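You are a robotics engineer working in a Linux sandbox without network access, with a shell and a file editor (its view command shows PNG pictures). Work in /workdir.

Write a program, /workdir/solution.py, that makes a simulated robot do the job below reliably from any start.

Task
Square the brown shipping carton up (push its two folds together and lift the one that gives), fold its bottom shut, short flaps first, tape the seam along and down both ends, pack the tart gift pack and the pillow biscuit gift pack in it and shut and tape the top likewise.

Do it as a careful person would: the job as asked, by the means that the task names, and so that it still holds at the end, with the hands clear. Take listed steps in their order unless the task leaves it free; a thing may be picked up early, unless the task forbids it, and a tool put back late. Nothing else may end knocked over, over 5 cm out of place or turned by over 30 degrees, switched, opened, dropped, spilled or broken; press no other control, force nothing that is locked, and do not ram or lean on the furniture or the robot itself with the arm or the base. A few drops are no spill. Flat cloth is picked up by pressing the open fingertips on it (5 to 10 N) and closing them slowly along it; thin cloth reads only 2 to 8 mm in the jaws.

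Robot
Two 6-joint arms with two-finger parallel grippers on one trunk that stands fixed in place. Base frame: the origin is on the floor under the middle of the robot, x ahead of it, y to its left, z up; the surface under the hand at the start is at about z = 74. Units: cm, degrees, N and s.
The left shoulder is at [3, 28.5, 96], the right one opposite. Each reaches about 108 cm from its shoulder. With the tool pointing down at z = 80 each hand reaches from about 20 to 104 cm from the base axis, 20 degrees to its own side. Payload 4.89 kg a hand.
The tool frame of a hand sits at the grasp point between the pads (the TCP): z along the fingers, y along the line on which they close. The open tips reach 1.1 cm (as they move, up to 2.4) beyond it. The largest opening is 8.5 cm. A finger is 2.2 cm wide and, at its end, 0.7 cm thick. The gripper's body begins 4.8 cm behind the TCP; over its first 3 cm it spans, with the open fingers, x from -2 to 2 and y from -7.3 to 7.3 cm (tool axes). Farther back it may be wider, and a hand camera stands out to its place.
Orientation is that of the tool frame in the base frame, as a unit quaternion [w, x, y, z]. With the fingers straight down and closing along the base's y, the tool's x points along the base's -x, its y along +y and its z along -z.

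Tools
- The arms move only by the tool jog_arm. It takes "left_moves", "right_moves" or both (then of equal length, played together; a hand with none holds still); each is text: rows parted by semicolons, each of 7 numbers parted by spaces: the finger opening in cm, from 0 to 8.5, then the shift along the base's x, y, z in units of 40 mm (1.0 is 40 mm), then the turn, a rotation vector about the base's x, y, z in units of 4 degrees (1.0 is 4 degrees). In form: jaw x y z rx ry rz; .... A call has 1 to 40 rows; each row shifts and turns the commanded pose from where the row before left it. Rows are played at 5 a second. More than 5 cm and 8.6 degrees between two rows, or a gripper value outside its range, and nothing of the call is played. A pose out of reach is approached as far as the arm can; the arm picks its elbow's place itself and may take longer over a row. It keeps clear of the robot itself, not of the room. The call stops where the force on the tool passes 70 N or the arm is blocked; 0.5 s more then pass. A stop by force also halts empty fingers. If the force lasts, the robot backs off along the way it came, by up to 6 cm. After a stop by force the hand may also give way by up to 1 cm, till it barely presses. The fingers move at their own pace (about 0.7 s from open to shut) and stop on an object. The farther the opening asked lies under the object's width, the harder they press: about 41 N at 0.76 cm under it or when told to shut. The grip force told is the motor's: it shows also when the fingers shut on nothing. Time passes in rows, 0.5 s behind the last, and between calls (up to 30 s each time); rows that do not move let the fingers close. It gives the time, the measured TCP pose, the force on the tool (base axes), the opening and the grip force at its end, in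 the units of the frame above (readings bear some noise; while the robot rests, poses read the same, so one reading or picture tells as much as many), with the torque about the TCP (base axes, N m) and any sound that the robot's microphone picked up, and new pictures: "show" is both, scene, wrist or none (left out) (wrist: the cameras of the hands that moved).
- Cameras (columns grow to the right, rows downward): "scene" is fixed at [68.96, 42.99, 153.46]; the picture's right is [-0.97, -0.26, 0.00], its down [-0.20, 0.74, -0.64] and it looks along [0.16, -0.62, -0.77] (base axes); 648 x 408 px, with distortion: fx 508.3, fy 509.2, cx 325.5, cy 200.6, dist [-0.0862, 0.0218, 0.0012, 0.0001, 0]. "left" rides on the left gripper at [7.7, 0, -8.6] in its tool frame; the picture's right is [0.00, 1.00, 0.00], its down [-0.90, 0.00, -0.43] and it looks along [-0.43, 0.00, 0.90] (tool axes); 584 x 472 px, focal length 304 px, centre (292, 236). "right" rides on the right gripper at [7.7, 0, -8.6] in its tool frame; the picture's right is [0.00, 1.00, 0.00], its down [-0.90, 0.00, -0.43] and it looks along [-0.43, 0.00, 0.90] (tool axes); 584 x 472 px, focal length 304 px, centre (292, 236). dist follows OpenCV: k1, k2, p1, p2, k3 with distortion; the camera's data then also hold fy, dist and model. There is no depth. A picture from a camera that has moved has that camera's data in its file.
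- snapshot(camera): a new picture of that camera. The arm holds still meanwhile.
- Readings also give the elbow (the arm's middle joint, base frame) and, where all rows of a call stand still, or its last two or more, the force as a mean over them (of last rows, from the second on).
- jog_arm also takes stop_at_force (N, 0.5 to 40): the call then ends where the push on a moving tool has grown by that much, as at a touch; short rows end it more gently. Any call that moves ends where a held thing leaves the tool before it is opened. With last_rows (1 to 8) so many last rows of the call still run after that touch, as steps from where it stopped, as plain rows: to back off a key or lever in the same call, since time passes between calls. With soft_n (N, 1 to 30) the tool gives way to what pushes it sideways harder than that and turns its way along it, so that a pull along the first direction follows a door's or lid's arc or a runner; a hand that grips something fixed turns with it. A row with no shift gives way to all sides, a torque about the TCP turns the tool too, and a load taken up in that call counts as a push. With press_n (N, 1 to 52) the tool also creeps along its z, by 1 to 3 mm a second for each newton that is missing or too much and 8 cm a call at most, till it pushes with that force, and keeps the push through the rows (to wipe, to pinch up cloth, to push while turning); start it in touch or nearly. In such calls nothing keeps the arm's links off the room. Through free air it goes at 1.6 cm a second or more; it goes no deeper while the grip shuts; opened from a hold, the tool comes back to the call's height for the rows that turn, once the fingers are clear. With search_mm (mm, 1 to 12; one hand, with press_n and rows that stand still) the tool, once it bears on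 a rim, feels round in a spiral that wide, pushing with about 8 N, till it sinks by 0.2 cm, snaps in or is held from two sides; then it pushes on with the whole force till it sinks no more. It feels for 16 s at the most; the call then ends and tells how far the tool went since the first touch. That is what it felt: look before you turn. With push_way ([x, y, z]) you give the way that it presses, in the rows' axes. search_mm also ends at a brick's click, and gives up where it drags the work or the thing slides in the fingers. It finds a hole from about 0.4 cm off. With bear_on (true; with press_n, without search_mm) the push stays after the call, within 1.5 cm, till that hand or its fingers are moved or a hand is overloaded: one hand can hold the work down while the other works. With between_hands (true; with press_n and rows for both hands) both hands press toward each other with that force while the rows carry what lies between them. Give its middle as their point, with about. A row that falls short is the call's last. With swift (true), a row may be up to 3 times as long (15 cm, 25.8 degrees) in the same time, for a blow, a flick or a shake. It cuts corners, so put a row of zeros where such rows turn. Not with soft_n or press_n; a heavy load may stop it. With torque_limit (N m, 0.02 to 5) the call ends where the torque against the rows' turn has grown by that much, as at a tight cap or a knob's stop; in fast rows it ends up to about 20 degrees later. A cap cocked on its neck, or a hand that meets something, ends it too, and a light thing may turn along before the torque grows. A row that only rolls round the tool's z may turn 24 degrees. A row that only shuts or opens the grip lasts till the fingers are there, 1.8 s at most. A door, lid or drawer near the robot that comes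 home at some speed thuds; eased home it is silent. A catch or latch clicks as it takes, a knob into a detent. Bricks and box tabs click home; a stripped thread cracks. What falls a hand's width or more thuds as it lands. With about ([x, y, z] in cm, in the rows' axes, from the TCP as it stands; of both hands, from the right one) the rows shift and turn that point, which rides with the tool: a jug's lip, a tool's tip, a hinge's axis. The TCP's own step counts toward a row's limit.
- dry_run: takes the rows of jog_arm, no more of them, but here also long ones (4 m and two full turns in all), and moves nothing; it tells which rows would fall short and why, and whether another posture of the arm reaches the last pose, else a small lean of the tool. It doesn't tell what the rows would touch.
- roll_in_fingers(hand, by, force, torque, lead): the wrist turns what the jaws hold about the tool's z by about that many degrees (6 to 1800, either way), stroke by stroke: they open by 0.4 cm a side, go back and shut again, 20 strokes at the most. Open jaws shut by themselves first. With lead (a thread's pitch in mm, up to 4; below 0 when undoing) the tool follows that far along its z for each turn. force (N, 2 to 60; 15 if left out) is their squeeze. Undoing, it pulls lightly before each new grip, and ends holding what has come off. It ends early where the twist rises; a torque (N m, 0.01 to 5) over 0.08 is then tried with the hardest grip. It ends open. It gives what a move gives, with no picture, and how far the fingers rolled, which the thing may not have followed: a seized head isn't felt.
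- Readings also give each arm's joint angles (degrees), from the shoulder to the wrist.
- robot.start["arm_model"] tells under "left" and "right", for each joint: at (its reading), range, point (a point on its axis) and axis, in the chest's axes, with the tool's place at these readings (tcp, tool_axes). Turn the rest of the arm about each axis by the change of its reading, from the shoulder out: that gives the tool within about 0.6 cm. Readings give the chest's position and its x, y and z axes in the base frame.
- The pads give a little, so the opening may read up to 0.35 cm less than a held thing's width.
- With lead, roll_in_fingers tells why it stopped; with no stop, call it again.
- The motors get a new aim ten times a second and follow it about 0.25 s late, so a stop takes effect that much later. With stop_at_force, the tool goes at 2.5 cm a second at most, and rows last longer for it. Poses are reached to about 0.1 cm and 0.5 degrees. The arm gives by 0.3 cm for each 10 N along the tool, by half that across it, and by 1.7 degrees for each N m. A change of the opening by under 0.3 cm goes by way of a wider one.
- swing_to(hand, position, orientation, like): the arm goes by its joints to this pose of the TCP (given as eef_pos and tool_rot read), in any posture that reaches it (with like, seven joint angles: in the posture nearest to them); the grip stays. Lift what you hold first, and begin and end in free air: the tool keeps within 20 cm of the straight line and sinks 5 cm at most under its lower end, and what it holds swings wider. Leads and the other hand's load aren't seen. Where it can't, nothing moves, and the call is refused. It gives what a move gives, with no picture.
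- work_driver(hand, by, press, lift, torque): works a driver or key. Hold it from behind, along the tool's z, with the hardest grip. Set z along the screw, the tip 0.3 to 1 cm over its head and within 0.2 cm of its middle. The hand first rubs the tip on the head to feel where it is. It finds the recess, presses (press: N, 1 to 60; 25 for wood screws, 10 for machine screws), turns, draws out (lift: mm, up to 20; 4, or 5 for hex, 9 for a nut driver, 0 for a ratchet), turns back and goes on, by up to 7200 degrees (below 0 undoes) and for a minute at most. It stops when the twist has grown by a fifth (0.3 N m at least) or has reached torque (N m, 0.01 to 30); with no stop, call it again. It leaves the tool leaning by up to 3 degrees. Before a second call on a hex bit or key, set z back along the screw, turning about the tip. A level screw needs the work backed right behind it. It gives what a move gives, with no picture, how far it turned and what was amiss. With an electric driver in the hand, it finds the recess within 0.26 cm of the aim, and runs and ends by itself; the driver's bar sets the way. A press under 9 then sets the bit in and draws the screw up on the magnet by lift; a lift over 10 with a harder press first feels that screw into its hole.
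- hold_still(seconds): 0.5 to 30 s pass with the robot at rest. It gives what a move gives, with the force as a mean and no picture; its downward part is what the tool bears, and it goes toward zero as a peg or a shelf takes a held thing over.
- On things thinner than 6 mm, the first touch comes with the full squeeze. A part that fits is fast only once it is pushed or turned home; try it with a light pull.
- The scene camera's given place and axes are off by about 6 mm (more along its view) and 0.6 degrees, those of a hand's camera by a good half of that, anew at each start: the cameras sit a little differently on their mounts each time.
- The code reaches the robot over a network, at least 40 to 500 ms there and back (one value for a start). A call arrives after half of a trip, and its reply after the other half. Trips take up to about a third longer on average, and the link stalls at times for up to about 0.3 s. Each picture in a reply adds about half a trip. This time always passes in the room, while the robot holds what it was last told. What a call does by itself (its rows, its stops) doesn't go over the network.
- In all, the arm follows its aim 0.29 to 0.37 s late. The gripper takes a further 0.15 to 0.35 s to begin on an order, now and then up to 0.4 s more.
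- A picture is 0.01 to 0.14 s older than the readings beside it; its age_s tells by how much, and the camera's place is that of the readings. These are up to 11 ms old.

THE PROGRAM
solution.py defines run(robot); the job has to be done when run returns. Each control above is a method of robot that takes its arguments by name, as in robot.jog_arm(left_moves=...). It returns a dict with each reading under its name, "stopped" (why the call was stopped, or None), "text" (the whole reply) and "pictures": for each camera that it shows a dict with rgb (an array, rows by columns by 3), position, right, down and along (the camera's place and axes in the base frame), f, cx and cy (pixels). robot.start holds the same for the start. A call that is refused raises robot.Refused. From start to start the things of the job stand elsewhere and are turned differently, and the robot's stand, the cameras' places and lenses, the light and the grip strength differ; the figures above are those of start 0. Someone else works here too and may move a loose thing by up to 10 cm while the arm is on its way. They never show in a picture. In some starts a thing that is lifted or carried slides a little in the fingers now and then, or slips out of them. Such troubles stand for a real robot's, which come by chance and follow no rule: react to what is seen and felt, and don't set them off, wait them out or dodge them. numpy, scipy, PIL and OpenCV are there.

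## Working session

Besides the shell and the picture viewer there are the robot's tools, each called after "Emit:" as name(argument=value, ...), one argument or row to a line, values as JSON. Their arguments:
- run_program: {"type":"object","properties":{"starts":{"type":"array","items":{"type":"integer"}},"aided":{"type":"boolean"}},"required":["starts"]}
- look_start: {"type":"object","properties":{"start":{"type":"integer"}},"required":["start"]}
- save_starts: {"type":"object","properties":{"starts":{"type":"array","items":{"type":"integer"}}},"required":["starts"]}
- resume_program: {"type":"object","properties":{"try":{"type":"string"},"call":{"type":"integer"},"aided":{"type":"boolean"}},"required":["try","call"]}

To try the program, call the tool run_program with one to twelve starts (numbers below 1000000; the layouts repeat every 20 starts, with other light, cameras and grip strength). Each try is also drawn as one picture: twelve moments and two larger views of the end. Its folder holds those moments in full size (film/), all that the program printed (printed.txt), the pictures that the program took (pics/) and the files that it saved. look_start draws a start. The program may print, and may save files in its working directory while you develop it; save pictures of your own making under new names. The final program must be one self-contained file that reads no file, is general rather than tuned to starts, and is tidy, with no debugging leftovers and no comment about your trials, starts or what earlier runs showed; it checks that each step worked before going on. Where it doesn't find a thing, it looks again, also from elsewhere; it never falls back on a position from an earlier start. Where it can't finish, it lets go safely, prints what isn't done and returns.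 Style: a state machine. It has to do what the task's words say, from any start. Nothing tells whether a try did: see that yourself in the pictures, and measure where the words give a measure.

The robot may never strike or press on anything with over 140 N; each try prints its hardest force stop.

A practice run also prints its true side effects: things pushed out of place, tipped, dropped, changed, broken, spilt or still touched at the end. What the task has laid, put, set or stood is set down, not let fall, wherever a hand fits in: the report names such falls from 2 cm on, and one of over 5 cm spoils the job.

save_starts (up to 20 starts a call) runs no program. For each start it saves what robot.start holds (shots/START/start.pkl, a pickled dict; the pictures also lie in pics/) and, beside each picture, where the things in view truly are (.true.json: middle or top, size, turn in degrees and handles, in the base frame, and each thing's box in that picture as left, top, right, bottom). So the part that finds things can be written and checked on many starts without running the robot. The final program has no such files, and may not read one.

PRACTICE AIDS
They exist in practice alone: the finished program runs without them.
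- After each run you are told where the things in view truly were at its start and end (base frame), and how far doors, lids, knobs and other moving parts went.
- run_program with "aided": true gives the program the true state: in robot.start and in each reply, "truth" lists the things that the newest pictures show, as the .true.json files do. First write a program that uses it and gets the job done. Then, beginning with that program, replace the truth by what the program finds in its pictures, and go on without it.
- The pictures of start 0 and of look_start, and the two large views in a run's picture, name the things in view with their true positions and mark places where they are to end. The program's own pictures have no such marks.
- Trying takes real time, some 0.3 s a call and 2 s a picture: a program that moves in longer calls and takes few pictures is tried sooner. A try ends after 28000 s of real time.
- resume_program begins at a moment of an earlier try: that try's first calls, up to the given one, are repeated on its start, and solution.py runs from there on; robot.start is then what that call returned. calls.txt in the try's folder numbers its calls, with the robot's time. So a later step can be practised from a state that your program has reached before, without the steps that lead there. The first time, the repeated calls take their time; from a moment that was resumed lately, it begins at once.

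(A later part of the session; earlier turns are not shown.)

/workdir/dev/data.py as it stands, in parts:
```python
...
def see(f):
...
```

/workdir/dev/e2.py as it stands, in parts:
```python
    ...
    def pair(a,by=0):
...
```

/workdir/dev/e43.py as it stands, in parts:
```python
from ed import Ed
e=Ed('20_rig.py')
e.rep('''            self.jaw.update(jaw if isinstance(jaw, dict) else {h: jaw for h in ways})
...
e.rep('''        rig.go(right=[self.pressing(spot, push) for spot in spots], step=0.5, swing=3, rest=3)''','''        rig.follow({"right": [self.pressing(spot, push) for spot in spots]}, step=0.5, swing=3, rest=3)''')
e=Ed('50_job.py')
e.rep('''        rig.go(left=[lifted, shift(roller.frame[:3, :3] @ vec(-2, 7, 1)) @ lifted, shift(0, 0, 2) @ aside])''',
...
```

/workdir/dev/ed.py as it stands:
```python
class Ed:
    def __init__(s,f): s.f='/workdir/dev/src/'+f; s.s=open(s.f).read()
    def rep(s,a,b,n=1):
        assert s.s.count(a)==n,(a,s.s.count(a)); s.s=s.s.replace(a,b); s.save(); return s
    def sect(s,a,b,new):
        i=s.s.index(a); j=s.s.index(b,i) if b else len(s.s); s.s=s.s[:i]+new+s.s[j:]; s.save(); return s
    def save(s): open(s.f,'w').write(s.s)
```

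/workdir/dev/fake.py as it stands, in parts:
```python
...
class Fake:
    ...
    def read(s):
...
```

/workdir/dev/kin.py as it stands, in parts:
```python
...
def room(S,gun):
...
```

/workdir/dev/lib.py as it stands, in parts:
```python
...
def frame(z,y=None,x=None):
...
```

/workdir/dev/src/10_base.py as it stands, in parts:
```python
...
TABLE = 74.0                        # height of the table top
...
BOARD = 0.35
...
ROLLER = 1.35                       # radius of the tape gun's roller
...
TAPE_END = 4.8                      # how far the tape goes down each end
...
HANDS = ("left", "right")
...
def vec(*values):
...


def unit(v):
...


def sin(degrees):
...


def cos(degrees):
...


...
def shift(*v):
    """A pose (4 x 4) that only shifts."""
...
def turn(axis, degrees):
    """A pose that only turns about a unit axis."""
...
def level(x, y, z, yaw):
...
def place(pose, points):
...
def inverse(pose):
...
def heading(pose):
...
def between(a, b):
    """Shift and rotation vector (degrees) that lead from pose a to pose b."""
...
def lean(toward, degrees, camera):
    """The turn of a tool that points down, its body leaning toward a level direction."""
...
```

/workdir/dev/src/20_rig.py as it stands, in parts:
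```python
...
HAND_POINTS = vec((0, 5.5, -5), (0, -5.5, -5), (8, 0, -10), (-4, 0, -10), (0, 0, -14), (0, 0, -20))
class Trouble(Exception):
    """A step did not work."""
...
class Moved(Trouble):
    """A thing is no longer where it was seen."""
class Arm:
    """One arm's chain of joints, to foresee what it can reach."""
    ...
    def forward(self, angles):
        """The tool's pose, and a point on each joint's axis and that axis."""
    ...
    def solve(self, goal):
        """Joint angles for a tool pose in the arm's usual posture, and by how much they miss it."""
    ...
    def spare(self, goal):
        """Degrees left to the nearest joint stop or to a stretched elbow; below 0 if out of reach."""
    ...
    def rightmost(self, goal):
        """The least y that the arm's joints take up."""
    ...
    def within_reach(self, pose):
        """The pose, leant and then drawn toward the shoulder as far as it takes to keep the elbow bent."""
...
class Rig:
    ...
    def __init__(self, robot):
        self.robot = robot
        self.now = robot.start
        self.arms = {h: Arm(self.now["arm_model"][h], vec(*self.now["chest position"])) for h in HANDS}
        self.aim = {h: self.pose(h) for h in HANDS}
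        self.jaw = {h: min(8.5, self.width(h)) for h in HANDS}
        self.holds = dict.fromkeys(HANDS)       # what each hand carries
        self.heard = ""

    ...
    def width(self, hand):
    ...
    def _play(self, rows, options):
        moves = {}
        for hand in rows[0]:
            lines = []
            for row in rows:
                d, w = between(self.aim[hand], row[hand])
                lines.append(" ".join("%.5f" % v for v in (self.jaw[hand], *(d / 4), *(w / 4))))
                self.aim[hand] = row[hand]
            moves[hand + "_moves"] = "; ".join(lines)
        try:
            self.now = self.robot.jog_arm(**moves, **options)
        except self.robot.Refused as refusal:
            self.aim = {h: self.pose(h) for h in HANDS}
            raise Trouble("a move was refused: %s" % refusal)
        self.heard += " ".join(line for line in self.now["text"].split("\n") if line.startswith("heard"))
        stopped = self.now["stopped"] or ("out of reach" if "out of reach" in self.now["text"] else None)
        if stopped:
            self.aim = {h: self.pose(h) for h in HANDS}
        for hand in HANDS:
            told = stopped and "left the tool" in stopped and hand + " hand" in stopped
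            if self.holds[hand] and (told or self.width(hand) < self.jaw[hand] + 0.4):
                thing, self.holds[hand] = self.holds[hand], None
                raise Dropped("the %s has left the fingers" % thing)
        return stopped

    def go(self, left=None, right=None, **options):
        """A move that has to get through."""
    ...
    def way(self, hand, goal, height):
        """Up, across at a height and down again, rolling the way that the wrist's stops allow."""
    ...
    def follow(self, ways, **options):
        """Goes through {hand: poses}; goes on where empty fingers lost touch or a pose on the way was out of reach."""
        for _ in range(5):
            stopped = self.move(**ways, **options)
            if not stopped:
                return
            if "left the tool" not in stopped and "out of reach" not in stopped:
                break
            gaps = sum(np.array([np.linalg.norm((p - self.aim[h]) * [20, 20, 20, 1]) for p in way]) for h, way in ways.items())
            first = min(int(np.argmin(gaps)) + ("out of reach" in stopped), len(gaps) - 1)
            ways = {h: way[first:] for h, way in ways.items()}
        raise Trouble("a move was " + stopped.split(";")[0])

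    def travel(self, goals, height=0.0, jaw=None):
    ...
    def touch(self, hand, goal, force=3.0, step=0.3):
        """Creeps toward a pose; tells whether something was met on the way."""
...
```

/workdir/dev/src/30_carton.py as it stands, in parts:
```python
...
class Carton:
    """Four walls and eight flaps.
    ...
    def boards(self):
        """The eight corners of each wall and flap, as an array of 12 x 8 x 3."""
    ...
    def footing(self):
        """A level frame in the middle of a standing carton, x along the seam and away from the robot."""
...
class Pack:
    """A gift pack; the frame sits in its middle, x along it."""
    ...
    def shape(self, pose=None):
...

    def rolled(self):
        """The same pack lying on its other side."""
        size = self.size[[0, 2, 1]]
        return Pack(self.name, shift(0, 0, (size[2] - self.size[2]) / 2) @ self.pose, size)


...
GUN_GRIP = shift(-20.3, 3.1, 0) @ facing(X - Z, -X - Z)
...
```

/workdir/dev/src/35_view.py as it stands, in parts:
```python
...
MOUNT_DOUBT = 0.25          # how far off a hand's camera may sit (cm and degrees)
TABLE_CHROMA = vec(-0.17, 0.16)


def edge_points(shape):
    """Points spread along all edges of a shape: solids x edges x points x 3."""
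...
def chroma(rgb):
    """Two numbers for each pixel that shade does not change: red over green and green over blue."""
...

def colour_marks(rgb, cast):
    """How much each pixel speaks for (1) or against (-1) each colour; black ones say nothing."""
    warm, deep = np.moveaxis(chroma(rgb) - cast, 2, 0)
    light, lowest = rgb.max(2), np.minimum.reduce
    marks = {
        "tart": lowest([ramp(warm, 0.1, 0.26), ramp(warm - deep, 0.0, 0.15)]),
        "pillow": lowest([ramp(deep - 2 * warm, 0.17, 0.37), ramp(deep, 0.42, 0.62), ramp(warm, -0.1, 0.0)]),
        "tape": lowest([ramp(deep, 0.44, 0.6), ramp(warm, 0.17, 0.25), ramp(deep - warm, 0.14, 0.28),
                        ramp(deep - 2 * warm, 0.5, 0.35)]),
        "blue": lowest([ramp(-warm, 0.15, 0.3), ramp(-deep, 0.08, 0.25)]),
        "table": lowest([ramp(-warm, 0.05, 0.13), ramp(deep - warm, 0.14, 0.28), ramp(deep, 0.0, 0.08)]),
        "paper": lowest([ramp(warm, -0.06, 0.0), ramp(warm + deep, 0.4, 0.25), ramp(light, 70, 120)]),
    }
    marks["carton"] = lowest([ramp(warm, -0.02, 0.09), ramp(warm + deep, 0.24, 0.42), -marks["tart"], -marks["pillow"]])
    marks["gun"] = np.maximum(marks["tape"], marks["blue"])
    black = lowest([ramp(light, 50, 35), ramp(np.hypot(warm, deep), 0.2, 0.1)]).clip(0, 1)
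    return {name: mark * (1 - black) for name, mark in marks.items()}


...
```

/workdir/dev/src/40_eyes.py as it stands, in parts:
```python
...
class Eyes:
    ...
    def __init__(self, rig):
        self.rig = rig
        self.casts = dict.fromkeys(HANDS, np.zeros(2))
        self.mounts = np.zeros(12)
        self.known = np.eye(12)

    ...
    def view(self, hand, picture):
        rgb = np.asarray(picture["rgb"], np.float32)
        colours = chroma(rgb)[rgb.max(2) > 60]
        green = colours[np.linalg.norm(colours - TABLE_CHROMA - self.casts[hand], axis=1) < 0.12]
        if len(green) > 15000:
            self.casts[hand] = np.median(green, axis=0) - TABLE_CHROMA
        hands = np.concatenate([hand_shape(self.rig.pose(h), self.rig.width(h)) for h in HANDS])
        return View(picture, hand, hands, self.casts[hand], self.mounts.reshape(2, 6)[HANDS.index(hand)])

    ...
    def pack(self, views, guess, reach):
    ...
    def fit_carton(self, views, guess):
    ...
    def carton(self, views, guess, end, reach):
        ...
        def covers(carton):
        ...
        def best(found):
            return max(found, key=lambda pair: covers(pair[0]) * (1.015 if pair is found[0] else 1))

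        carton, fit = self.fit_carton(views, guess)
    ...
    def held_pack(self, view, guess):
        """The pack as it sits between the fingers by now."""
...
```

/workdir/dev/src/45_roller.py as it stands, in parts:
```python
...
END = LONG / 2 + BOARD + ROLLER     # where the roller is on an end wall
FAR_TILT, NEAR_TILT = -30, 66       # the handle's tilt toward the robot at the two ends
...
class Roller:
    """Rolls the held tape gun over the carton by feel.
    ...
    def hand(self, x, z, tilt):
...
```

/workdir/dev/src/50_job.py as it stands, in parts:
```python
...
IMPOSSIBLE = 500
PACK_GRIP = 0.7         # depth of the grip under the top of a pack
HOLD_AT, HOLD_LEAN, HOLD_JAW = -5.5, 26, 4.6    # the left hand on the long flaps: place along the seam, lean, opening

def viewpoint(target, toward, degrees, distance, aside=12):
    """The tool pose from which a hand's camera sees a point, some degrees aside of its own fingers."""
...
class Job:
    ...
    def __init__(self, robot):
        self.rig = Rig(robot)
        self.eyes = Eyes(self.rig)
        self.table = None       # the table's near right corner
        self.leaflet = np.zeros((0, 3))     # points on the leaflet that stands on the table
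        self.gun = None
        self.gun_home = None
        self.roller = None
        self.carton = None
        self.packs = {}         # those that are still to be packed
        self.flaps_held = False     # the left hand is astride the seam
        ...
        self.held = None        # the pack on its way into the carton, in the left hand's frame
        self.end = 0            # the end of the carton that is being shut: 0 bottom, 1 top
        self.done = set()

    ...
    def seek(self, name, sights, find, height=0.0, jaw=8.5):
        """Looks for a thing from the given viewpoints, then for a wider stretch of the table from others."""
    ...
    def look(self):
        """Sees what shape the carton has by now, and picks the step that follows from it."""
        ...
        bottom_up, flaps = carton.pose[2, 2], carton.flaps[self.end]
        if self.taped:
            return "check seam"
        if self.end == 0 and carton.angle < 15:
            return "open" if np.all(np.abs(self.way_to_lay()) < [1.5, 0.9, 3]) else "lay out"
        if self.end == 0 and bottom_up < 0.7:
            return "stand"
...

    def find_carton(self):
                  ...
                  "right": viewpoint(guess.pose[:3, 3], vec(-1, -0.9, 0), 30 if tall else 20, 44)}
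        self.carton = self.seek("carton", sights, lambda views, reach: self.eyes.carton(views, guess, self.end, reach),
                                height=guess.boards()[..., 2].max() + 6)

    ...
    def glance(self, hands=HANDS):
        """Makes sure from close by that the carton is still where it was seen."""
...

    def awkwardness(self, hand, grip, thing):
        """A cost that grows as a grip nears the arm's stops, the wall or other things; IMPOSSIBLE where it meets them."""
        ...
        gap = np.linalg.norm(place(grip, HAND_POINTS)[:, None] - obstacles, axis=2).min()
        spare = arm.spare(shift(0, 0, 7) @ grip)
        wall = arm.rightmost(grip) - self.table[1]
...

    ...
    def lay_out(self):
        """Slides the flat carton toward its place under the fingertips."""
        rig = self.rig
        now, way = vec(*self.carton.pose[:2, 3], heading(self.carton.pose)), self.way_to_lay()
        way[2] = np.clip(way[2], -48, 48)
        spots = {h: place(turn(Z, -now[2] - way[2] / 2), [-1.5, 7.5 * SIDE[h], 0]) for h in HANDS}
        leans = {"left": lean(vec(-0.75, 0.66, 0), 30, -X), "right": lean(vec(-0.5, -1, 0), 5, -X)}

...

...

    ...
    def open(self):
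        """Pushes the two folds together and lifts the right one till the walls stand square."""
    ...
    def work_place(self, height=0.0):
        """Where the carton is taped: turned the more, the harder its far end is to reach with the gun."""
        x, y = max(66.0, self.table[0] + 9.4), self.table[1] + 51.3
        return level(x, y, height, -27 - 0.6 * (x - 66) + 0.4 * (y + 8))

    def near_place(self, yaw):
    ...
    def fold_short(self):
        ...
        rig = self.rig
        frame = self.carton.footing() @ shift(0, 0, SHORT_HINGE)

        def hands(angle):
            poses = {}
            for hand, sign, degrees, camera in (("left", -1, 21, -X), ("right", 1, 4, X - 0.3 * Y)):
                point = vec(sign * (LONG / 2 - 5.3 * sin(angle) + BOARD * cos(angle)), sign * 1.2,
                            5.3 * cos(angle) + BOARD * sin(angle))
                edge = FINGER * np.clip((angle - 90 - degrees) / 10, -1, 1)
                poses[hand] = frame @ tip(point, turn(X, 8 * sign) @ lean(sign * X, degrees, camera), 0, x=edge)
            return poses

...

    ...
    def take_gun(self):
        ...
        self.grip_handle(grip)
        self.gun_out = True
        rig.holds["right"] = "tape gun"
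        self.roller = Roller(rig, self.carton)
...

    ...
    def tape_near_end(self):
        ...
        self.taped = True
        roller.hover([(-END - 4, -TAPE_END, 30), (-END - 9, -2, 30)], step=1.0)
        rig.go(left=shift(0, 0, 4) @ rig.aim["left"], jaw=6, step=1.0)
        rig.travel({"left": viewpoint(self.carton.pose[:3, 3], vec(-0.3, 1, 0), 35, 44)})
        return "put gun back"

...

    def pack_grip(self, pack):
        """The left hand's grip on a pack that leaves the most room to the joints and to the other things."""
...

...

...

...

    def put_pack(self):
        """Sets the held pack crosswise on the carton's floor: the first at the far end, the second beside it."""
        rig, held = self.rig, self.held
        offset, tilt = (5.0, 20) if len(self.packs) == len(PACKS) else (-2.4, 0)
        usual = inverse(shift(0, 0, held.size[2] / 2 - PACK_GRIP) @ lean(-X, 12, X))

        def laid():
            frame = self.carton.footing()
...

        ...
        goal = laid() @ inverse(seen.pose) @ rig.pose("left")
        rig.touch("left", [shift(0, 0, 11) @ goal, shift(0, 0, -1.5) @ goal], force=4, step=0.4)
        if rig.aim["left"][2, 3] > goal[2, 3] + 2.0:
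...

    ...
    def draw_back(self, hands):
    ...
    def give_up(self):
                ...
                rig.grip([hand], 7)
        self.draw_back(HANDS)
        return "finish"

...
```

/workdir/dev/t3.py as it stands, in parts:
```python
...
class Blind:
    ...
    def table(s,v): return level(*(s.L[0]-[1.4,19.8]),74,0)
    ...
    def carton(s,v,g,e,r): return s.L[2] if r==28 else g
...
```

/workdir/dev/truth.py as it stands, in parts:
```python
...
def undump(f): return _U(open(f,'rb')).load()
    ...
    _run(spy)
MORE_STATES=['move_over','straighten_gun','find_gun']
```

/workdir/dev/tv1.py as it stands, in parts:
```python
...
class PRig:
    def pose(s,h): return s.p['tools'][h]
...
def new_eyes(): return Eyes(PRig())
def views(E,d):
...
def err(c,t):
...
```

```bash
cd /workdir/dev; cat > p2.py <<'EOF'
from tv1 import *
import re
def job_at(run,n):
    R=undump('/workdir/runs/%s/state_%s.pkl'%(run,n)); J=object.__new__(Job); J.__dict__.update(R['job'])
    class Rg: pass
    J.rig=Rg(); J.rig.arms={h:Arm(R['model'][h],vec(*R['chest'])) for h in HANDS}; return J
if __name__=='__main__':
  for run in sorted(glob.glob('/workdir/runs/04[23]_start*')):
    run=run.split('/')[-1]; seen=set()
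    for n in re.findall(r'== take pack @(\d+)',open('/workdir/runs/%s/log.txt'%run).read()):
        J=job_at(run,n); name,pack=next(iter(J.packs.items()))
        if name in seen: continue
        seen.add(name)
        def grip(flip,yaw,tilt,ln=12): return pack.pose @ shift(0, 0, pack.size[2] / 2 - PACK_GRIP) @ turn(Z, flip + yaw) @ turn(X, tilt) @ lean(-X, ln, X)
        cost=lambda c: abs(c[1])+abs(c[2])+J.awkwardness('left',grip(*c),pack)
        b=min(itertools.product((0,180),(0,-12,12),(0,-10,10,-20,20)),key=cost)
        if cost(b)>0:
            print(run,name,pack.pose[:2,3].round(),round(heading(pack.pose)),b,round(cost(b)),end=' | ')
            for c in ((0,0,0),(180,0,0),(b[0],0,0,20),(b[0],0,0,30),b):
                g=grip(*c); print(c,'sp%.0f gap%.1f'%(J.rig.arms['left'].spare(shift(0,0,7)@g),np.linalg.norm(place(g,HAND_POINTS)[:,None]-J.leaflet,axis=2).min()),end=' ')
            print()
EOF
export OMP_NUM_THREADS=1; python3 p2.py; grep -E "^#.* (leaflet|table)" ../runs/043_start8[04]/log.txt
```

```text
042_start65 pillow [89. -2.] 69 (0, 0, -10) 10 | (0, 0, 0) sp-17 gap14.4 (180, 0, 0) sp-11 gap14.0 (0, 0, 0, 20) sp-19 gap14.5 (0, 0, 0, 30) sp-22 gap14.6 (0, 0, -10) sp10 gap15.6 
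042_start72 pillow [92. 15.] -9 (0, 12, 0) 24 | (0, 0, 0) sp-5 gap13.0 (180, 0, 0) sp-24 gap11.7 (0, 0, 0, 20) sp-5 gap14.8 (0, 0, 0, 30) sp-5 gap17.0 (0, 12, 0) sp8 gap13.0 
042_start73 pillow [96.  4.] 25 (0, 0, -20) 20 | (0, 0, 0) sp-19 gap11.3 (180, 0, 0) sp-67 gap10.6 (0, 0, 0, 20) sp-7 gap11.5 (0, 0, 0, 30) sp9 gap11.7 (0, 0, -20) sp18 gap13.6 
043_start76 pillow [93. 11.] -19 (0, -12, 0) 12 | (0, 0, 0) sp3 gap19.9 (180, 0, 0) sp-49 gap18.7 (0, 0, 0, 20) sp3 gap21.6 (0, 0, 0, 30) sp3 gap23.1 (0, -12, 0) sp15 gap19.7 
043_start79 pillow [92. 10.] -2 (0, 12, 0) 12 | (0, 0, 0) sp5 gap11.7 (180, 0, 0) sp-31 gap10.4 (0, 0, 0, 20) sp5 gap13.5 (0, 0, 0, 30) sp5 gap15.7 (0, 12, 0) sp18 gap11.8 
043_start80 pillow [94.  1.] -12 (0, 12, -20) 32 | (0, 0, 0) sp-6 gap14.8 (180, 0, 0) sp-66 gap13.5 (0, 0, 0, 20) sp0 gap16.6 (0, 0, 0, 30) sp-0 gap18.7 (0, 12, -20) sp13 gap15.2 
043_start83 pillow [94.  8.] -2 (0, 12, 0) 12 | (0, 0, 0) sp6 gap12.8 (180, 0, 0) sp-65 gap11.5 (0, 0, 0, 20) sp6 gap13.1 (0, 0, 0, 30) sp6 gap13.5 (0, 12, 0) sp11 gap12.0 
043_start84 pillow [98.  5.] -4 (0, 12, -20) 70 | (0, 0, 0) sp-19 gap9.3 (180, 0, 0) sp-67 gap8.3 (0, 0, 0, 20) sp-4 gap9.7 (0, 0, 0, 30) sp5 gap10.1 (0, 12, -20) sp2 gap10.8 
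043_start85 pillow [89. -1.] -111 (0, 0, 10) 10 | (0, 0, 0) sp-10 gap13.8 (180, 0, 0) sp-16 gap14.3 (0, 0, 0, 20) sp-9 gap13.6 (0, 0, 0, 30) sp-8 gap13.4 (0, 0, 10) sp17 gap15.0 
../runs/043_start80/log.txt:#3 table [ 62.6 -68.7  74. ] y-0.2 sup [0.84]  0s
../runs/043_start80/log.txt:#3 leaflet [106.3 -20.3  74. ] y-7.7 sup [0.98]  0s
../runs/043_start84/log.txt:#3 table [ 63.  -63.8  74. ] y-0.2 sup [0.84]  0s
../runs/043_start84/log.txt:#3 leaflet [ 98.1 -28.5  74. ] y-2.2 sup [0.93]  0s
```

```bash
cd /workdir/dev; sed -n '/== fold long @6/,/== recover/p' ../runs/043_start84/log.txt | cut -c1-170 | head -50; cat t3.py | head -70
```

```text
== fold long @67 t194
#69 fit_carton K[ 70.6 -12.   86.2] y-27 z1.00 a90 [[85, 85, 0, 0], [0, 0, 0, 0]] sup [0.91] err [0.1 0.3 0.1] 0.1 a-1 f-2 1s
#74 carton K[ 72.1 -12.   86.2] y-32 z1.00 a87 [[85, 85, 0, 0], [0, 0, 0, 0]] sup [0.95 0.95] err [0.2 0.1 0.1] 0.1 a0 f-2 1s
#82 carton K[ 72.4 -11.5  86.2] y-30 z1.00 a87 [[90, 90, 90, 90], [0, 0, 0, 0]] sup [0.98 0.96 0.94 0.97] err [0.2 0.2 0. ] 0.2 a0 f-2 2s
== find gun @82 t234
#84 gun [ 93.7 -49.4  76.9] y1.9 sup [0.75] err [ 0.3 -0.4  0. ] 0s
== take gun @84 t242
#86 gun [ 93.8 -49.   76.9] y2.4 sup [0.64] err [ 0.3 -0.2  0. ] 0s
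== aim roller @89 t257
#92 held_gun [ 77.  -11.7  95.6] y59.7 sup [] err [-0.  -0.2  0.2] 0s
#94 held_gun [ 76.  -13.4  94.7] y58.4 sup [] err [-0.  -0.2  0.1] 0s
== tape far end @94 t270
  !95  right hand out of reach, approached as far as the arm can: row 18 (row 18: joint 3 at its end (1 is at the shoulder); short by 0.5 cm and 1.0 degrees)
roll [ 11.7  -4.8 -30. ] [-1.7 -0.4  0.2] [0.8 0.  0. ]  2.21 T0.31
roll [ 11.7  -4.8 -30. ] [-3.4 -0.2 -0. ] [0.42 0.   0.  ]  rip 2.21 T0.65
roll [ 11.7  -4.8 -30. ] [-4.5  0.1 -0.1] [0.22 0.   0.  ]  2.21 T0.75
roll [ 11.7  -4.8 -30. ] [-5.2  0.3 -0.6] [0.11 0.   0.  ]  2.21 T0.88
roll [ 11.7  -3.  -30. ] [-4.8  0.   0.1] [0.07 0.   0.  ]  rip 2.21 T0.91
roll [ 11.7  -1.1 -30. ] [-4.9  0.1 -0.1] [-0.01  0.    0.  ]  rip 2.21 T0.96
roll [ 11.7  -0.3 -30. ] [-5.5  0.5  0.4] [-0.08  0.    0.  ]  2.21 T1.06
  !104  right hand out of reach, approached as far as the arm can: row 1 (row 1: joint 3 at its end (1 is at the shoulder); short by 0.5 cm and 0.0 degrees)
roll [ 11.7   0.2 -30. ] [-7.7 -0.2 -2.2] [-0.08  0.    0.  ]  2.21 T0.98
roll [ 11.7   0.6 -30. ] [-6.9 -0.1 -4.1] [-0.08  0.    0.  ]  rip 2.21 T0.68
roll [ 11.7   1.  -30. ] [-2.7 -0.3 -3.4] [-0.08  0.    0.  ]  2.21 T0.33
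  !108  right hand out of reach, approached as far as the arm can: row 1 (row 1: joint 3 at its end (1 is at the shoulder); short by 0.5 cm and 0.0 degrees)
  !109  right hand out of reach, approached as far as the arm can: row 2 (row 2: joint 3 at its end (1 is at the shoulder); short by 0.5 cm and 1.0 degrees)
  !110  right hand out of reach, approached as far as the arm can: row 1 (row 1: joint 3 at its end (1 is at the shoulder); short by 0.3 cm and 0.0 degrees)
  !111  right hand out of reach, approached as far as the arm can: row 1 (row 1: joint 3 at its end (1 is at the shoulder); short by 0.3 cm and 0.0 degrees)
  !112  right hand out of reach, approached as far as the arm can: row 2 (row 2: joint 3 at its end (1 is at the shoulder); short by 0.3 cm and 0.0 degrees)
#112  t=302 L p[67.5 -8.9 93.7] F[-3.1  1.2  8.9] T[-0.04  0.12 -0.03] w4.72 R p[ 92.3 -23.1 108.6] F[ 0.2  0.2 -3.3] T[-0.06 -0.06  0.04] w2.21
tape far end: a move was out of reach
== recover @113 t302
"""kinematic dry run of the whole job on all layouts, perfect sight"""
from fake import *
import json,pickle
G=load(); globals().update({k:v for k,v in G.items() if not k.startswith('__')})
G['print']=lambda *a:None
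def layout(n):
    T={}
    for c in('scene','left','right'):
        for t in json.load(open(f'/workdir/shots/{n}/pics/000_{c}.true.json'))['things']: T[t['name']]=t
    g=T['blue tape gun']; c=T['brown shipping carton']; m=place(level(*c['centre'],c['yaw']),[7,0,0])
    return vec(g['centre'][0]-15.3,g['centre'][1]),level(*g['centre'],g['yaw'])@shift(13.95,-4.9,0),lying(m[0],m[1],c['yaw'],2),{k:level(*T[n]['centre'],T[n]['yaw']) for k,n in(('tart','tart gift pack'),('pillow','pillow biscuit gift pack'))}
class Blind:
    def __init__(s,L,j): s.L=L; s.j=j
    def look(s,h=HANDS): return [None]*len(h)
    def table(s,v): return level(*(s.L[0]-[1.4,19.8]),74,0)
    def leaflet(s,v,t): return t@shift(38,44,0)
    def carton(s,v,g,e,r): return s.L[2] if r==28 else g
    def fit_carton(s,v,g): return g,type('F',(),dict(support=1))
    def gun(s,v,g,r): return s.L[1] if r==36 else g
    def pack(s,v,g,r): return Pack(g.name,s.L[3][g.name])
    def held_gun(s,v,g): return g
    held_pack=held_gun
    def in_carton(s,*a): return 50
    def tape_shown(s,*a): return {}
class FRig(Rig):
    heard=property(lambda s:'rip',lambda s,v:None)
    def move(s,left=None,right=None,**k):
        if k.get('stop_at_force',99)<7:
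            f={'open':.38,'turn over':.5,'move over':.5,'lay out':.55,'put pack':.88,'put gun back':.72}.get(s.state,1)
            if s.state=='open' and left is not None: return super().move(left,right)
            if isinstance(left,list): super().move(left[:-1]); left=left[-1]
            super().move(*[None if w is None else blend(s.aim[h],w,f) for h,w in zip(HANDS,(left,right))]); return 'touch'
        return super().move(left,right,**k)
    def width(s,h): return {'stand':.35,'align':.35,'fold long':.35,'take gun':2.2,'take pack':5.5,'put pack':5.5}.get(getattr(s,'state',''),8.5)
    def force(s,h):
        return vec(0,0,0)
    def torque(s,h): return vec(0,.33,0)
    def wait(s,t): pass
src=open('/workdir/dev/src/45_roller.py').read().replace('felt > 0.8 * force','True').replace('(force - felt)','0').replace('press([spot], push) < 1.5','press([spot], push) < 1.5 and (spot[1] > .5 and spot[0] > 0 or -12 < spot[0] < -11.4)'); exec(src,G)
def dry(n):
    L=layout(n); f=Fake(tuple(L[0].round(1).tolist())); f.start.update(arm_model=kin.M); f.start['chest position']=[0,0,96]; f.Refused=KeyError
    ck=f.check; GP=np.concatenate([edge_points(np.concatenate([GUN_SHAPE,[CORNERS*[1.35,1.35,2.6]]]))[:,:,::6].reshape(-1,3)])
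    def check():
        ck()
        if j.rig.holds['right'] and not f.state.startswith('tape'):
            p,R=f.aim['right']; m=shift(p); m[:3,:3]=R; P=place(m@inverse(GUN_GRIP),GP); B=np.c_[P,np.zeros((len(P),2))]; K=j.carton.footing()
            f.low('Gcarton',boxgap(B,K[:3,3],K[:3,:3],vec(10.4,7.4,5.4))[0]-.7)
            f.low('Gleft',gap(B[::3],ARM['left'].balls(f.q['left'],f.jaw['left']))[0]); r=room(B,(f.x0+15.3,f.y0)); f.low('Gwall',r['wall']); f.low('Gleaf',r['leaf'])
    f.check=check
    j=Job(f); j.rig=FRig(f); j.eyes=Blind(L,j); st='survey'; done=set(); print('layout',n)
    j.rig.state=f.state='over'
    for g in OVERVIEWS: j.rig.travel(g,height=108)
    f.report('over')
    while st:
        j.rig.state=st; f.state=st+str(j.end)
        try: nx=getattr(j,st.replace(' ','_'))()
        except Trouble as e: print('  ',st,'TROUBLE',e); break
        f.report(st+str(j.end))
        if st=='put gun back' and '-m' in sys.argv and j.end not in done:
            done.add(j.end); j.carton=j.carton.posed(shift(2,2,0)@j.carton.pose); nx='look'
        st=nx
    pickle.dump(f.keys,open('/workdir/dev/keys_%d.pkl'%n,'wb'))
if __name__=='__main__':
    for n in [int(a) for a in sys.argv[1:] if a[0]!='-'] if sys.argv[1:] else range(20): dry(n)
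```

```bash
cd /workdir/dev; cat > w2.py <<'EOF'
from p2 import *
J=job_at('043_start84',94); A=J.rig.arms['right']; L=J.rig.arms['left']
print('true grip vs usual',[x.round(2) for x in between(GUN_GRIP,J.roller.grip)], 'ranges',np.c_[A.low,A.high].tolist())
def stretch(g):
    p=A.forward(A.at)[1]; full=np.linalg.norm(p[3]-p[1])+np.linalg.norm(p[4]-p[3])
    a,m=A.solve(g); 
    lo,hi=-6,12; out=unit(g[:3,3]-A.points[0])
    for _ in range(8):
        mid=(lo+hi)/2
        a,m=A.solve(shift(out*mid)@g)
        if m<.1 and a[3]>5: lo=mid
        else: hi=mid
    return lo
def ev(x,y,yaw,ty,H):
    c=Carton(level(x,y,H,yaw)); r=Roller(None,c); r.off[0]=.8
    far=[stretch(r.hand(END+.3,-TAPE_END,FAR_TILT))]; r.off[0]=0; far+=[stretch(r.hand(END,1.0,FAR_TILT))]
    near=[r.hand(-END,-TAPE_END,NEAR_TILT),r.hand(-END-9,-2,30),r.hand(-9,ROLLER,NEAR_TILT)]
    al=near+[r.hand(END,-TAPE_END,FAR_TILT),r.hand(0,ROLLER,0),r.hand(6,11,0)]
    return '%.1f/%.1f s%.0f w%.0f'%(*far,min(A.spare(g) for g in near),min(A.rightmost(g) for g in al)-ty)
for tx,ty in((63,-59.3),(63,-64.3),(63,-69.3),(63,-74.3),(63,-79.3),(58,-64.3),(58,-74.3),(53,-59.3)):
    J.table=vec(tx,ty); W=J.work_place(); x,y,yaw=W[0,3],W[1,3],heading(W)
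    print((tx,ty),'%.1f %.1f %.0f'%(x,y,yaw),' | '.join('%+d: %s'%(d,ev(x,y,yaw+d,ty,86.2)) for d in(0,-5,-10)),'|| dy-4',ev(x,y-4,yaw,ty,86.2),'|| top',ev(x,y,yaw,ty,79.2),ev(x,y,yaw-5,ty,79.2))
EOF
export OMP_NUM_THREADS=1; python3 w2.py
```

```text
true grip vs usual [array([ 0.5, -0. ,  0. ]), array([ 0. , -6.5, -0. ])] ranges [[-170.0, 170.0], [-95.0, 112.0], [0.0, 0.0], [2.0, 164.0], [-66.0, 273.0], [-170.0, 170.0], [-175.0, 175.0]]
(63, -59.3) 72.4 -8.0 -31 +0: 2.5/1.5 s28 w1 | -5: 5.7/4.8 s21 w0 | -10: 9.0/7.9 s15 w-1 || dy-4 2.2/1.2 s31 w-2 || top 4.3/3.8 s28 w1 7.5/7.1 s21 w0
(63, -64.3) 72.4 -13.0 -33 +0: 3.4/2.4 s29 w1 | -5: 6.7/5.6 s22 w0 | -10: 9.9/8.8 s15 w-1 || dy-4 2.9/1.9 s28 w-2 || top 5.2/4.8 s29 w1 8.5/8.0 s22 w0
(63, -69.3) 72.4 -18.0 -35 +0: 4.0/2.9 s29 w2 | -5: 7.2/6.1 s23 w1 | -10: 10.5/9.3 s17 w-0 || dy-4 3.1/2.1 s23 w-2 || top 5.9/5.4 s28 w2 9.0/8.6 s23 w1
(63, -74.3) 72.4 -23.0 -37 +0: 4.2/3.1 s25 w2 | -5: 7.4/6.2 s25 w1 | -10: 10.5/9.4 s18 w0 || dy-4 3.1/2.0 s19 w-1 || top 6.2/5.6 s24 w2 9.2/8.7 s25 w1
(63, -79.3) 72.4 -28.0 -39 +0: 4.0/2.9 s20 w2 | -5: 7.1/6.0 s27 w2 | -10: 10.2/9.1 s20 w1 || dy-4 2.6/1.5 s15 w-1 || top 6.0/5.4 s21 w2 9.0/8.5 s25 w2
(58, -64.3) 67.4 -13.0 -30 +0: 6.6/5.5 s26 w2 | -5: 9.8/8.6 s21 w1 | -10: 11.9/11.8 s15 w0 || dy-4 6.1/5.0 s20 w-1 || top 8.6/8.0 s25 w2 11.7/11.2 s21 w1
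(58, -74.3) 67.4 -23.0 -34 +0: 7.3/6.1 s17 w3 | -5: 10.4/9.1 s23 w2 | -10: 11.9/11.9 s18 w1 || dy-4 6.2/5.0 s11 w-1 || top 9.4/8.8 s16 w3 11.9/11.8 s21 w2
(53, -59.3) 66.0 -8.0 -27 +0: 6.6/5.5 s27 w3 | -5: 9.8/8.6 s20 w1 | -10: 11.9/11.9 s14 w-0 || dy-4 6.3/5.2 s23 w-1 || top 8.5/8.0 s27 w3 11.6/11.1 s20 w1
```

```bash
cd /workdir/dev; cat > e44.py <<'EOF'
from ed import Ed
e=Ed('35_view.py')
e.rep('''TABLE_CHROMA = vec(-0.17, 0.16)
''','''TABLE_CHROMA, CARD_CHROMA = vec(-0.17, 0.16), vec(0.21, 0.34)
''')
e.rep('''def colour_marks(rgb, cast):''','''def colour_cast(rgb, cast):
    """A camera's cast, from the table's green; without an earlier one, the green is told by the card's brown beside it."""
    colours = chroma(rgb)[rgb.max(2) > 60]
    if cast is None:
        def count(colour):
            return np.sum(np.abs(colours[::10] - colour).max(1) < 0.04)

        cast = max(np.mgrid[-0.2:0.21:0.04, -0.2:0.21:0.04].reshape(2, -1).T,
                   key=lambda by: count(TABLE_CHROMA + by) * (count(CARD_CHROMA + by) + 20))
    green = colours[np.linalg.norm(colours - TABLE_CHROMA - cast, axis=1) < 0.12]
    return np.median(green, axis=0) - TABLE_CHROMA if len(green) > 15000 else cast


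def colour_marks(rgb, cast):''')
e=Ed('40_eyes.py')
e.sect('''        rgb = np.asarray(picture["rgb"], np.float32)
        colours''','''        hands = np.concatenate''','''        self.casts[hand] = colour_cast(np.asarray(picture["rgb"], np.float32), self.casts[hand])
''')
e.rep('dict.fromkeys(HANDS, np.zeros(2))','dict.fromkeys(HANDS)')
e.rep('''            return max(found, key=lambda pair: covers(pair[0]) * (1.015 if pair is found[0] else 1))
''','''            return max(found, key=lambda pair: (pair[1].support > 0.62, covers(pair[0]) * (1.015 if pair is found[0] else 1)))
''')
EOF
python3 e44.py; cat > c2.py <<'EOF'
from tv1 import *
import re
for f in sorted(glob.glob('/workdir/runs/0[34]*/see_003.pkl')):
    d=undump(f); o=f.split('/')[-2]; bad=0
    for p in d['pictures']:
        c=colour_cast(np.asarray(p['rgb'],np.float32),None); e=c-d['casts'][p['name']]; bad|=abs(e).max()>.01; o+=' %s %s'%(c.round(2),e.round(2))
    if bad: print(o)
print('casts done')
for run in sorted(glob.glob('/workdir/runs/043*')):
    L=open(run+'/log.txt').read(); o=run[-2:]
    for n in re.findall(r'== put pack @\d+ t\d+\n(?:  !.*\n)*[#?](\d+) carton',L)[:2]:
        d=see(run+'/see_%s.pkl'%n); E=new_eyes(); V=views(E,d); name,a,r=d['asks'][0]; t=d['carton'] if 'carton' in d else None
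        c,f=E.fit_carton(V[1:],a[0]); T=lambda c: '-' if c is None else str(err(c,t)[[0,1,3]].round(1))
        o+=' | look%s both%s right%s %.2f'%(T(a[0]),T(r),T(c),f.support)
    print(o)
EOF
sed -n 1,27p data.py; export OMP_NUM_THREADS=1; python3 c2.py
```

```text
"""offline vision data: see files with true poses"""
import glob,pickle,sys,json,numpy as np
sys.path.insert(0,'/workdir/dev')
SRC=''.join(open(f).read() for f in sorted(glob.glob('/workdir/dev/src/*.py')))
exec(SRC); exec(open('/workdir/dev/aid.py').read()); exec(open('/workdir/dev/truth.py').read())
class S0(Spy):
    def __init__(s): s.T={}; s.ever={}
def truth(d):
    s=S0()
    for p in d['pictures']: s.take(p)
    K=s.K(); c=None
    if K is not None:
        F=np.array(d['guess'][2]).copy() if d.get('kind') in('carton','glance') else np.zeros((2,4)); known=np.zeros((2,4),bool)
        for e,en in enumerate(('bottom','top')):
            for i,w in enumerate(('left','right','front','back')):
                t=s.T.get('C %s %s flap'%(w,en))
                if t: F[e,i]=t['now']; known[e,i]=True
        c=Carton(K,s.ang,F); c.known=known
    d['true']=c; d['T']=s.T
    g=s.T.get('blue tape gun'); d['truegun']=g and level(*g['centre'],g['yaw'])@shift(13.95,-4.9,0)
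    d['truepacks']={k:level(*s.T[n]['centre'],s.T[n]['yaw']) for k,n in NAMES.items() if n in s.T}
    return d
def see(f):
    d=truth(undump(f)); d['file']=f; d['id']=f.split('/')[-2].replace('_start','_')+':'+f.split('/')[-1][4:7]
    a=f.replace('see_','ask_'); d['asks']=undump(a) if glob.glob(a) else []
    return d
def files(kind='*',runs='03[23]'): return sorted(glob.glob('/workdir/runs/%s_start*/see_*_%s.pkl'%(runs,kind)))
043_start82 [-0.01 -0.14] [-0.01 -0.14] [-0.01 -0.05] [ 0. -0.]
casts doneTraceback (most recent call last):
  File "/workdir/dev/c2.py", line 14, in <module>
    o+=' | look%s both%s right%s %.2f'%(T(a[0]),T(r),T(c),f.support)
                                        ~^^^^^^
  File "/workdir/dev/c2.py", line 13, in <lambda>
    c,f=E.fit_carton(V[1:],a[0]); T=lambda c: '-' if c is None else str(err(c,t)[[0,1,3]].round(1))
                                                                        ~~~^^^^^
  File "/workdir/dev/tv1.py", line 29, in err
    d=c.pose[:3,3]-t.pose[:3,3]; w=between(t.pose,c.pose)[1]
                   ^^^^^^
AttributeError: 'NoneType' object has no attribute 'pose'
```

```bash
cd /workdir/dev; sed -i "s/t=d\['carton'\] if 'carton' in d else None/t=d['true']/; s/^for f in sorted(glob.glob('\/workdir\/runs\/0\[34\]\*\/see_003.pkl')):/for f in []:/" c2.py; export OMP_NUM_THREADS=1; python3 c2.py
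```

```text
casts done
75 | look[ 0.1  0.1 -0. ] both[-0.1  0.1 -0.1] right[ 0.1  0.2 -0. ] 0.74 | look[0.1 0.1 0.1] both[-0.1  0.1  0.1] right[0.  0.2 0.1] 0.94
76 | look[ 0.2 -0.1  0. ] both[-0.   0.1  0.2] right[ 0.1 -0.  -0.1] 0.69 | look[ 0.1 -0.1 -0. ] both[0.  0.1 0.1] right[ 0.1 -0.1 -0. ] 0.91
77 | look[0. 0. 0.] both[-0.1  0.1  0. ] right[0.  0.1 0. ] 0.70 | look[ 0.1 -0.  -0. ] both[-0.1  0.   0.2] right[0.  0.  0.1] 0.94
78 | look[0.1 0.  0. ] both[-0.   0.1  0.3] right[ 0.1  0.1 -0.1] 0.82 | look[ 0.1  0.  -0.1] both[-0.   0.1  0.2] right[ 0.   0.1 -0. ] 0.93
79 | look[0.2 0.  0.2] both- right[0.1 0.1 0.4] 0.79 | look[0.2 0.  0.2] both- right[0.1 0.1 0.4] 0.78
80 | look[ 0.2 -0.2 -0.2] both[-0.1  0.  -0. ] right[ 0.2 -0.1 -0.2] 0.69 | look[ 0.1 -0.2 -0. ] both[-0.   0.   0.2] right[ 0.1 -0.2  0.1] 0.82
81 | look[ 0.  -0.1  0. ] both[-0.2  0.1  0.1] right[-0. -0. -0.] 0.72 | look[-0.  -0.1  0.1] both[-0.1  0.   0.2] right[-0.1 -0.   0.1] 0.93
82 | look[ 0.2 -0.  -0.2] both- right[ 0.1  0.  -0.3] 0.82 | look[ 0.2 -0.  -0.2] both- right[ 0.1  0.  -0.2] 0.82
83 | look[ 0.2 -0.1  0.1] both[-0.   0.   0.1] right[ 0.2 -0.   0. ] 0.80 | look[ 0.2 -0.1 -0.1] both[0. 0. 0.] right[ 0.2 -0.1 -0. ] 0.93
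84 | look[ 0.1 -0.1  0. ] both[-0.1 -0.   0.1] right[ 0.  -0.  -0.1] 0.69
85 | look[ 0.1 -0.  -0.1] both[-0.1  0.1  0.1] right[ 0.1  0.1 -0.2] 0.71 | look[ 0.1  0.  -0. ] both[-0.1  0.1  0. ] right[ 0.1  0.1 -0. ] 0.83
86 | look[ 0.2 -0.  -0.4] both[-0.1  0.1 -0.1] right[ 0.2  0.  -0.3] 0.75 | look[ 0.2 -0.  -0.3] both[-0.   0.1 -0. ] right[ 0.1  0.  -0.4] 0.86
```

```bash
cd /workdir/dev; cat > e45.py <<'EOF'
from ed import Ed
e=Ed('20_rig.py')
e.rep('''            first = min(int(np.argmin(gaps))''','''            if gaps[-1] < 1.5 and "out of reach" in stopped:
                return
            first = min(int(np.argmin(gaps))''')
e=Ed('50_job.py')
e.rep('''        x, y = max(66.0, self.table[0] + 9.4), self.table[1] + 51.3
        return level(x, y, height, -27 - 0.6 * (x - 66) + 0.4 * (y + 8))
''','''        beyond, y = max(0.0, self.table[0] - 56.6), self.table[1] + 51.3
        return level(66 + beyond, y + 0.1 * beyond, height, -27 - 1.1 * beyond + 0.4 * (y + 8))
''')
e.rep('''        if self.taped:
            return "check seam"
''','''        if self.taped:
            return "check seam"
        if self.rig.holds["left"]:
            return "put pack"
''')
e.rep('''        self.carton = self.seek("carton", sights, lambda views, reach: self.eyes.carton(views, guess, self.end, reach),
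''','''        sights = {hand: sight for hand, sight in sights.items() if not self.rig.holds[hand]}
        self.carton = self.seek("carton", sights, lambda views, reach: self.eyes.carton(views, guess, self.end, reach),
''')
e.sect('''    def awkwardness(self''','''        spare = arm.spare''','''    def room(self, points, thing):
        """How near some points come to the carton, the leaflet or a pack other than thing."""
        shapes = [self.carton.boards()] + [pack.shape() for pack in self.packs.values() if pack is not thing]
        obstacles = np.vstack([edge_points(np.concatenate(shapes))[:, :, ::4].reshape(-1, 3), self.leaflet])
        return np.linalg.norm(points[:, None] - obstacles, axis=2).min()

    def awkwardness(self, hand, grip, thing):
        """A cost that grows as a grip nears the arm's stops, the wall or other things; IMPOSSIBLE where it meets them."""
        arm = self.rig.arms[hand]
        gap = self.room(place(grip, HAND_POINTS), thing)
''')
e.sect('''    def pack_grip(self, pack):''','''    def put_pack(self):''','''    def pack_grip(self, pack, slants, tilts):
        """The cost, the pose and the slant of the left hand's least awkward grip on a pack."""
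        def rated(flip, yaw, tilt, slant):
            grip = pack.pose @ turn(Z, flip + yaw) @ pack.grip(slant, tilt)
            return abs(yaw) + tilt ** 2 / 10 + abs(slant - PACK_SLANT) / 5 + self.awkwardness("left", grip, pack), grip, slant

        return min(itertools.starmap(rated, itertools.product((0, 180), (0, -12, 12), tilts, slants)), key=lambda r: r[0])

    def lift_pack(self, pack, grip, slant):
        rig = self.rig
        rig.travel({"left": shift(0, 0, 7) @ grip}, height=TABLE + 20)
        seen = self.eyes.pack(self.eyes.look(["left"]), pack, 0)
        if seen is None or np.linalg.norm((seen.pose - pack.pose)[:3, 3]) > 0.8:
            self.packs[pack.name] = seen or pack
            raise Moved("the %s pack is no longer where it was seen" % pack.name)
        rig.go(left=grip, step=0.5, stop_at_force=8)
        rig.grip(["left"], pack.size[1] - 1.4, rest=8)
        if not -0.7 < rig.width("left") - pack.size[1] < 1.3:
            raise Trouble("the %s pack is not in the fingers" % pack.name)
        rig.holds["left"] = pack.name + " pack"
        self.held = Pack(pack.name, inverse(pack.grip(slant)), pack.size)
        self.taken_at = grip
        rig.go(left=shift(0, 0, 5) @ grip, step=0.6, rest=2)

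    def take_pack(self):
        name, guess = next(iter(self.packs.items()))
        toward = unit((self.rig.arms["left"].points[0] - guess.pose[:3, 3]) * [1, 1, 0])
        pack = self.packs[name] = self.seek(name + " pack", {"left": viewpoint(guess.pose[:3, 3], toward, 22, 32)},
                                            lambda views, reach: self.eyes.pack(views, guess, reach), height=TABLE + 24)
        cost, grip, slant = self.pack_grip(pack, [PACK_SLANT], (0, -10, 10))
        if cost > 25:
            return "bring pack"
        self.lift_pack(pack, grip, slant)
        return "put pack"

    def bring_pack(self):
        """Takes a pack that lies awkwardly in any way that it can, and sets it down where a square grip is easy."""
        pack = next(iter(self.packs.values()))
        cost, grip, slant = self.pack_grip(pack, (PACK_SLANT, -30, -10, 28, 42), (0, -10, 10, -20, 20))
        if cost >= IMPOSSIBLE:
            raise Trouble("the %s pack lies out of reach" % pack.name)

        def set_down(spot):
            return spot @ pack.grip(slant)

        def unease(spot):
            return (50 * max(0, 6 - self.room(place(spot, [-4 * X, 0 * X, 4 * X]), pack))
                    + self.awkwardness("left", set_down(spot), pack)
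                    + min(self.awkwardness("left", spot @ turn(Z, flip) @ pack.grip(PACK_SLANT), pack) for flip in (0, 180))
                    + np.linalg.norm(between(grip, set_down(spot))[1]) / 20)

        spot = min((level(*(self.table + [x, 74]), pack.pose[2, 3], yaw) for x in (18, 10, 26) for yaw in range(0, 360, 30)),
                   key=unease)
        self.lift_pack(pack, grip, slant)
        self.set_down("left", set_down(spot))
        self.packs[pack.name], self.held = Pack(pack.name, spot, pack.size), None
        return "take pack"

    def set_down(self, hand, pose):
        """Carries what a hand holds to a pose on the table, and lets go of it there."""
        rig = self.rig
        rig.follow({hand: rig.way(hand, shift(0, 0, 4) @ pose, TABLE + 24)}, step=2.0, swing=6)
        if not rig.touch(hand, shift(0, 0, -2) @ pose):
            raise Trouble("the table was not felt under the %s" % rig.holds[hand])
        rig.holds[hand] = None
        rig.grip([hand], 8.5)
        rig.go(**{hand: shift(0, 0, 8) @ rig.aim[hand]}, step=1.5)

''')
e.rep('''        usual = inverse(shift(0, 0, held.size[2] / 2 - PACK_GRIP) @ lean(-X, 12, X))
''','')
e.sect('''        def laid():''','''        rig.touch("left", [shift(0, 0, 11)''','''        frame = self.carton.footing()
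        height = TABLE + 2 * BOARD + held.size[2] / 2 * cos(tilt) + held.size[1] / 2 * sin(tilt)
        laid = level(*place(frame, [offset, 0, 0])[:2], height, heading(frame)) @ turn(Y, -tilt) @ turn(Z, -90)
        above = rig.arms["left"].within_reach(shift(16 * Z - 0.6 * offset * frame[:3, 0]) @ laid @ inverse(held.pose))
        rig.follow({"left": rig.way("left", above, TABLE + 24)}, step=2.0, swing=6)
        self.glance(["right"])
        guess = Pack(held.name, rig.pose("left") @ held.pose, held.size)
        seen = self.eyes.held_pack(*self.eyes.look(["left"]), guess) or guess
        goal = laid @ inverse(seen.pose) @ rig.pose("left")
''')
e.rep('''else (-2.4, 0)

        frame''','''else (-2.4, 0)
        frame''')
e.rep('''step=1.0)
            return "put pack"
''','''step=1.0)
            return "look"
''')
e.sect('''        rig = self.rig
        for hand in HANDS:
            if rig.holds[hand]:
                home''','''        self.draw_back(HANDS)''','''        for hand in HANDS:
            if self.rig.holds[hand]:
                self.set_down(hand, self.taken_at)
''')
e.rep('''        self.gun_out = True
''','''        self.gun_out, self.taken_at = True, grip
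''')
e.rep('''        self.end = 0  ''','''        self.taken_at = None    # where the hand was when it took what it carries
        self.end = 0  ''')
e.rep('''PACK_GRIP = 0.7         # depth of the grip under the top of a pack
''','''PACK_SLANT = 12         # the lean of the hand, away from its camera, with which a pack fits into the carton
''')
e=Ed('30_carton.py')
e.rep('''    def rolled(self):''','''    def grip(self, slant, tilt=0):
        """A hand's pose in the pack's frame: just under its top, leaning along it by slant and across it by tilt."""
        return shift(0, 0, self.size[2] / 2 - 0.7) @ turn(X, tilt) @ lean(-X, slant, X)

    def rolled(self):''')
EOF
python3 e45.py; sed -i "s/'find_gun'\]/'find_gun','bring_pack']/" truth.py
python3 - <<'EOF'
import re
s=open('/workdir/dev/t3.py').read()
s=s.replace("'put pack':.88,","'put pack':.88,'bring pack':.67,").replace("'put pack':5.5}.get(getattr(s,'state',''),8.5)","'put pack':5.5,'bring pack':5.5}.get(getattr(s,'state',''),8.5)")
open('/workdir/dev/t3.py','w').write(s)
EOF
export OMP_NUM_THREADS=1; (python3 t3.py 0 4 5 13 > /tmp/a.txt 2>&1 & python3 t3.py 1 3 16 19 > /tmp/b.txt 2>&1; wait); cat /tmp/a.txt /tmp/b.txt | cut -c1-150 | head -90
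```

```text
Still running in the background as job /tmp/bash_jobs.1000/8958716a5478 (pid 8663).
```

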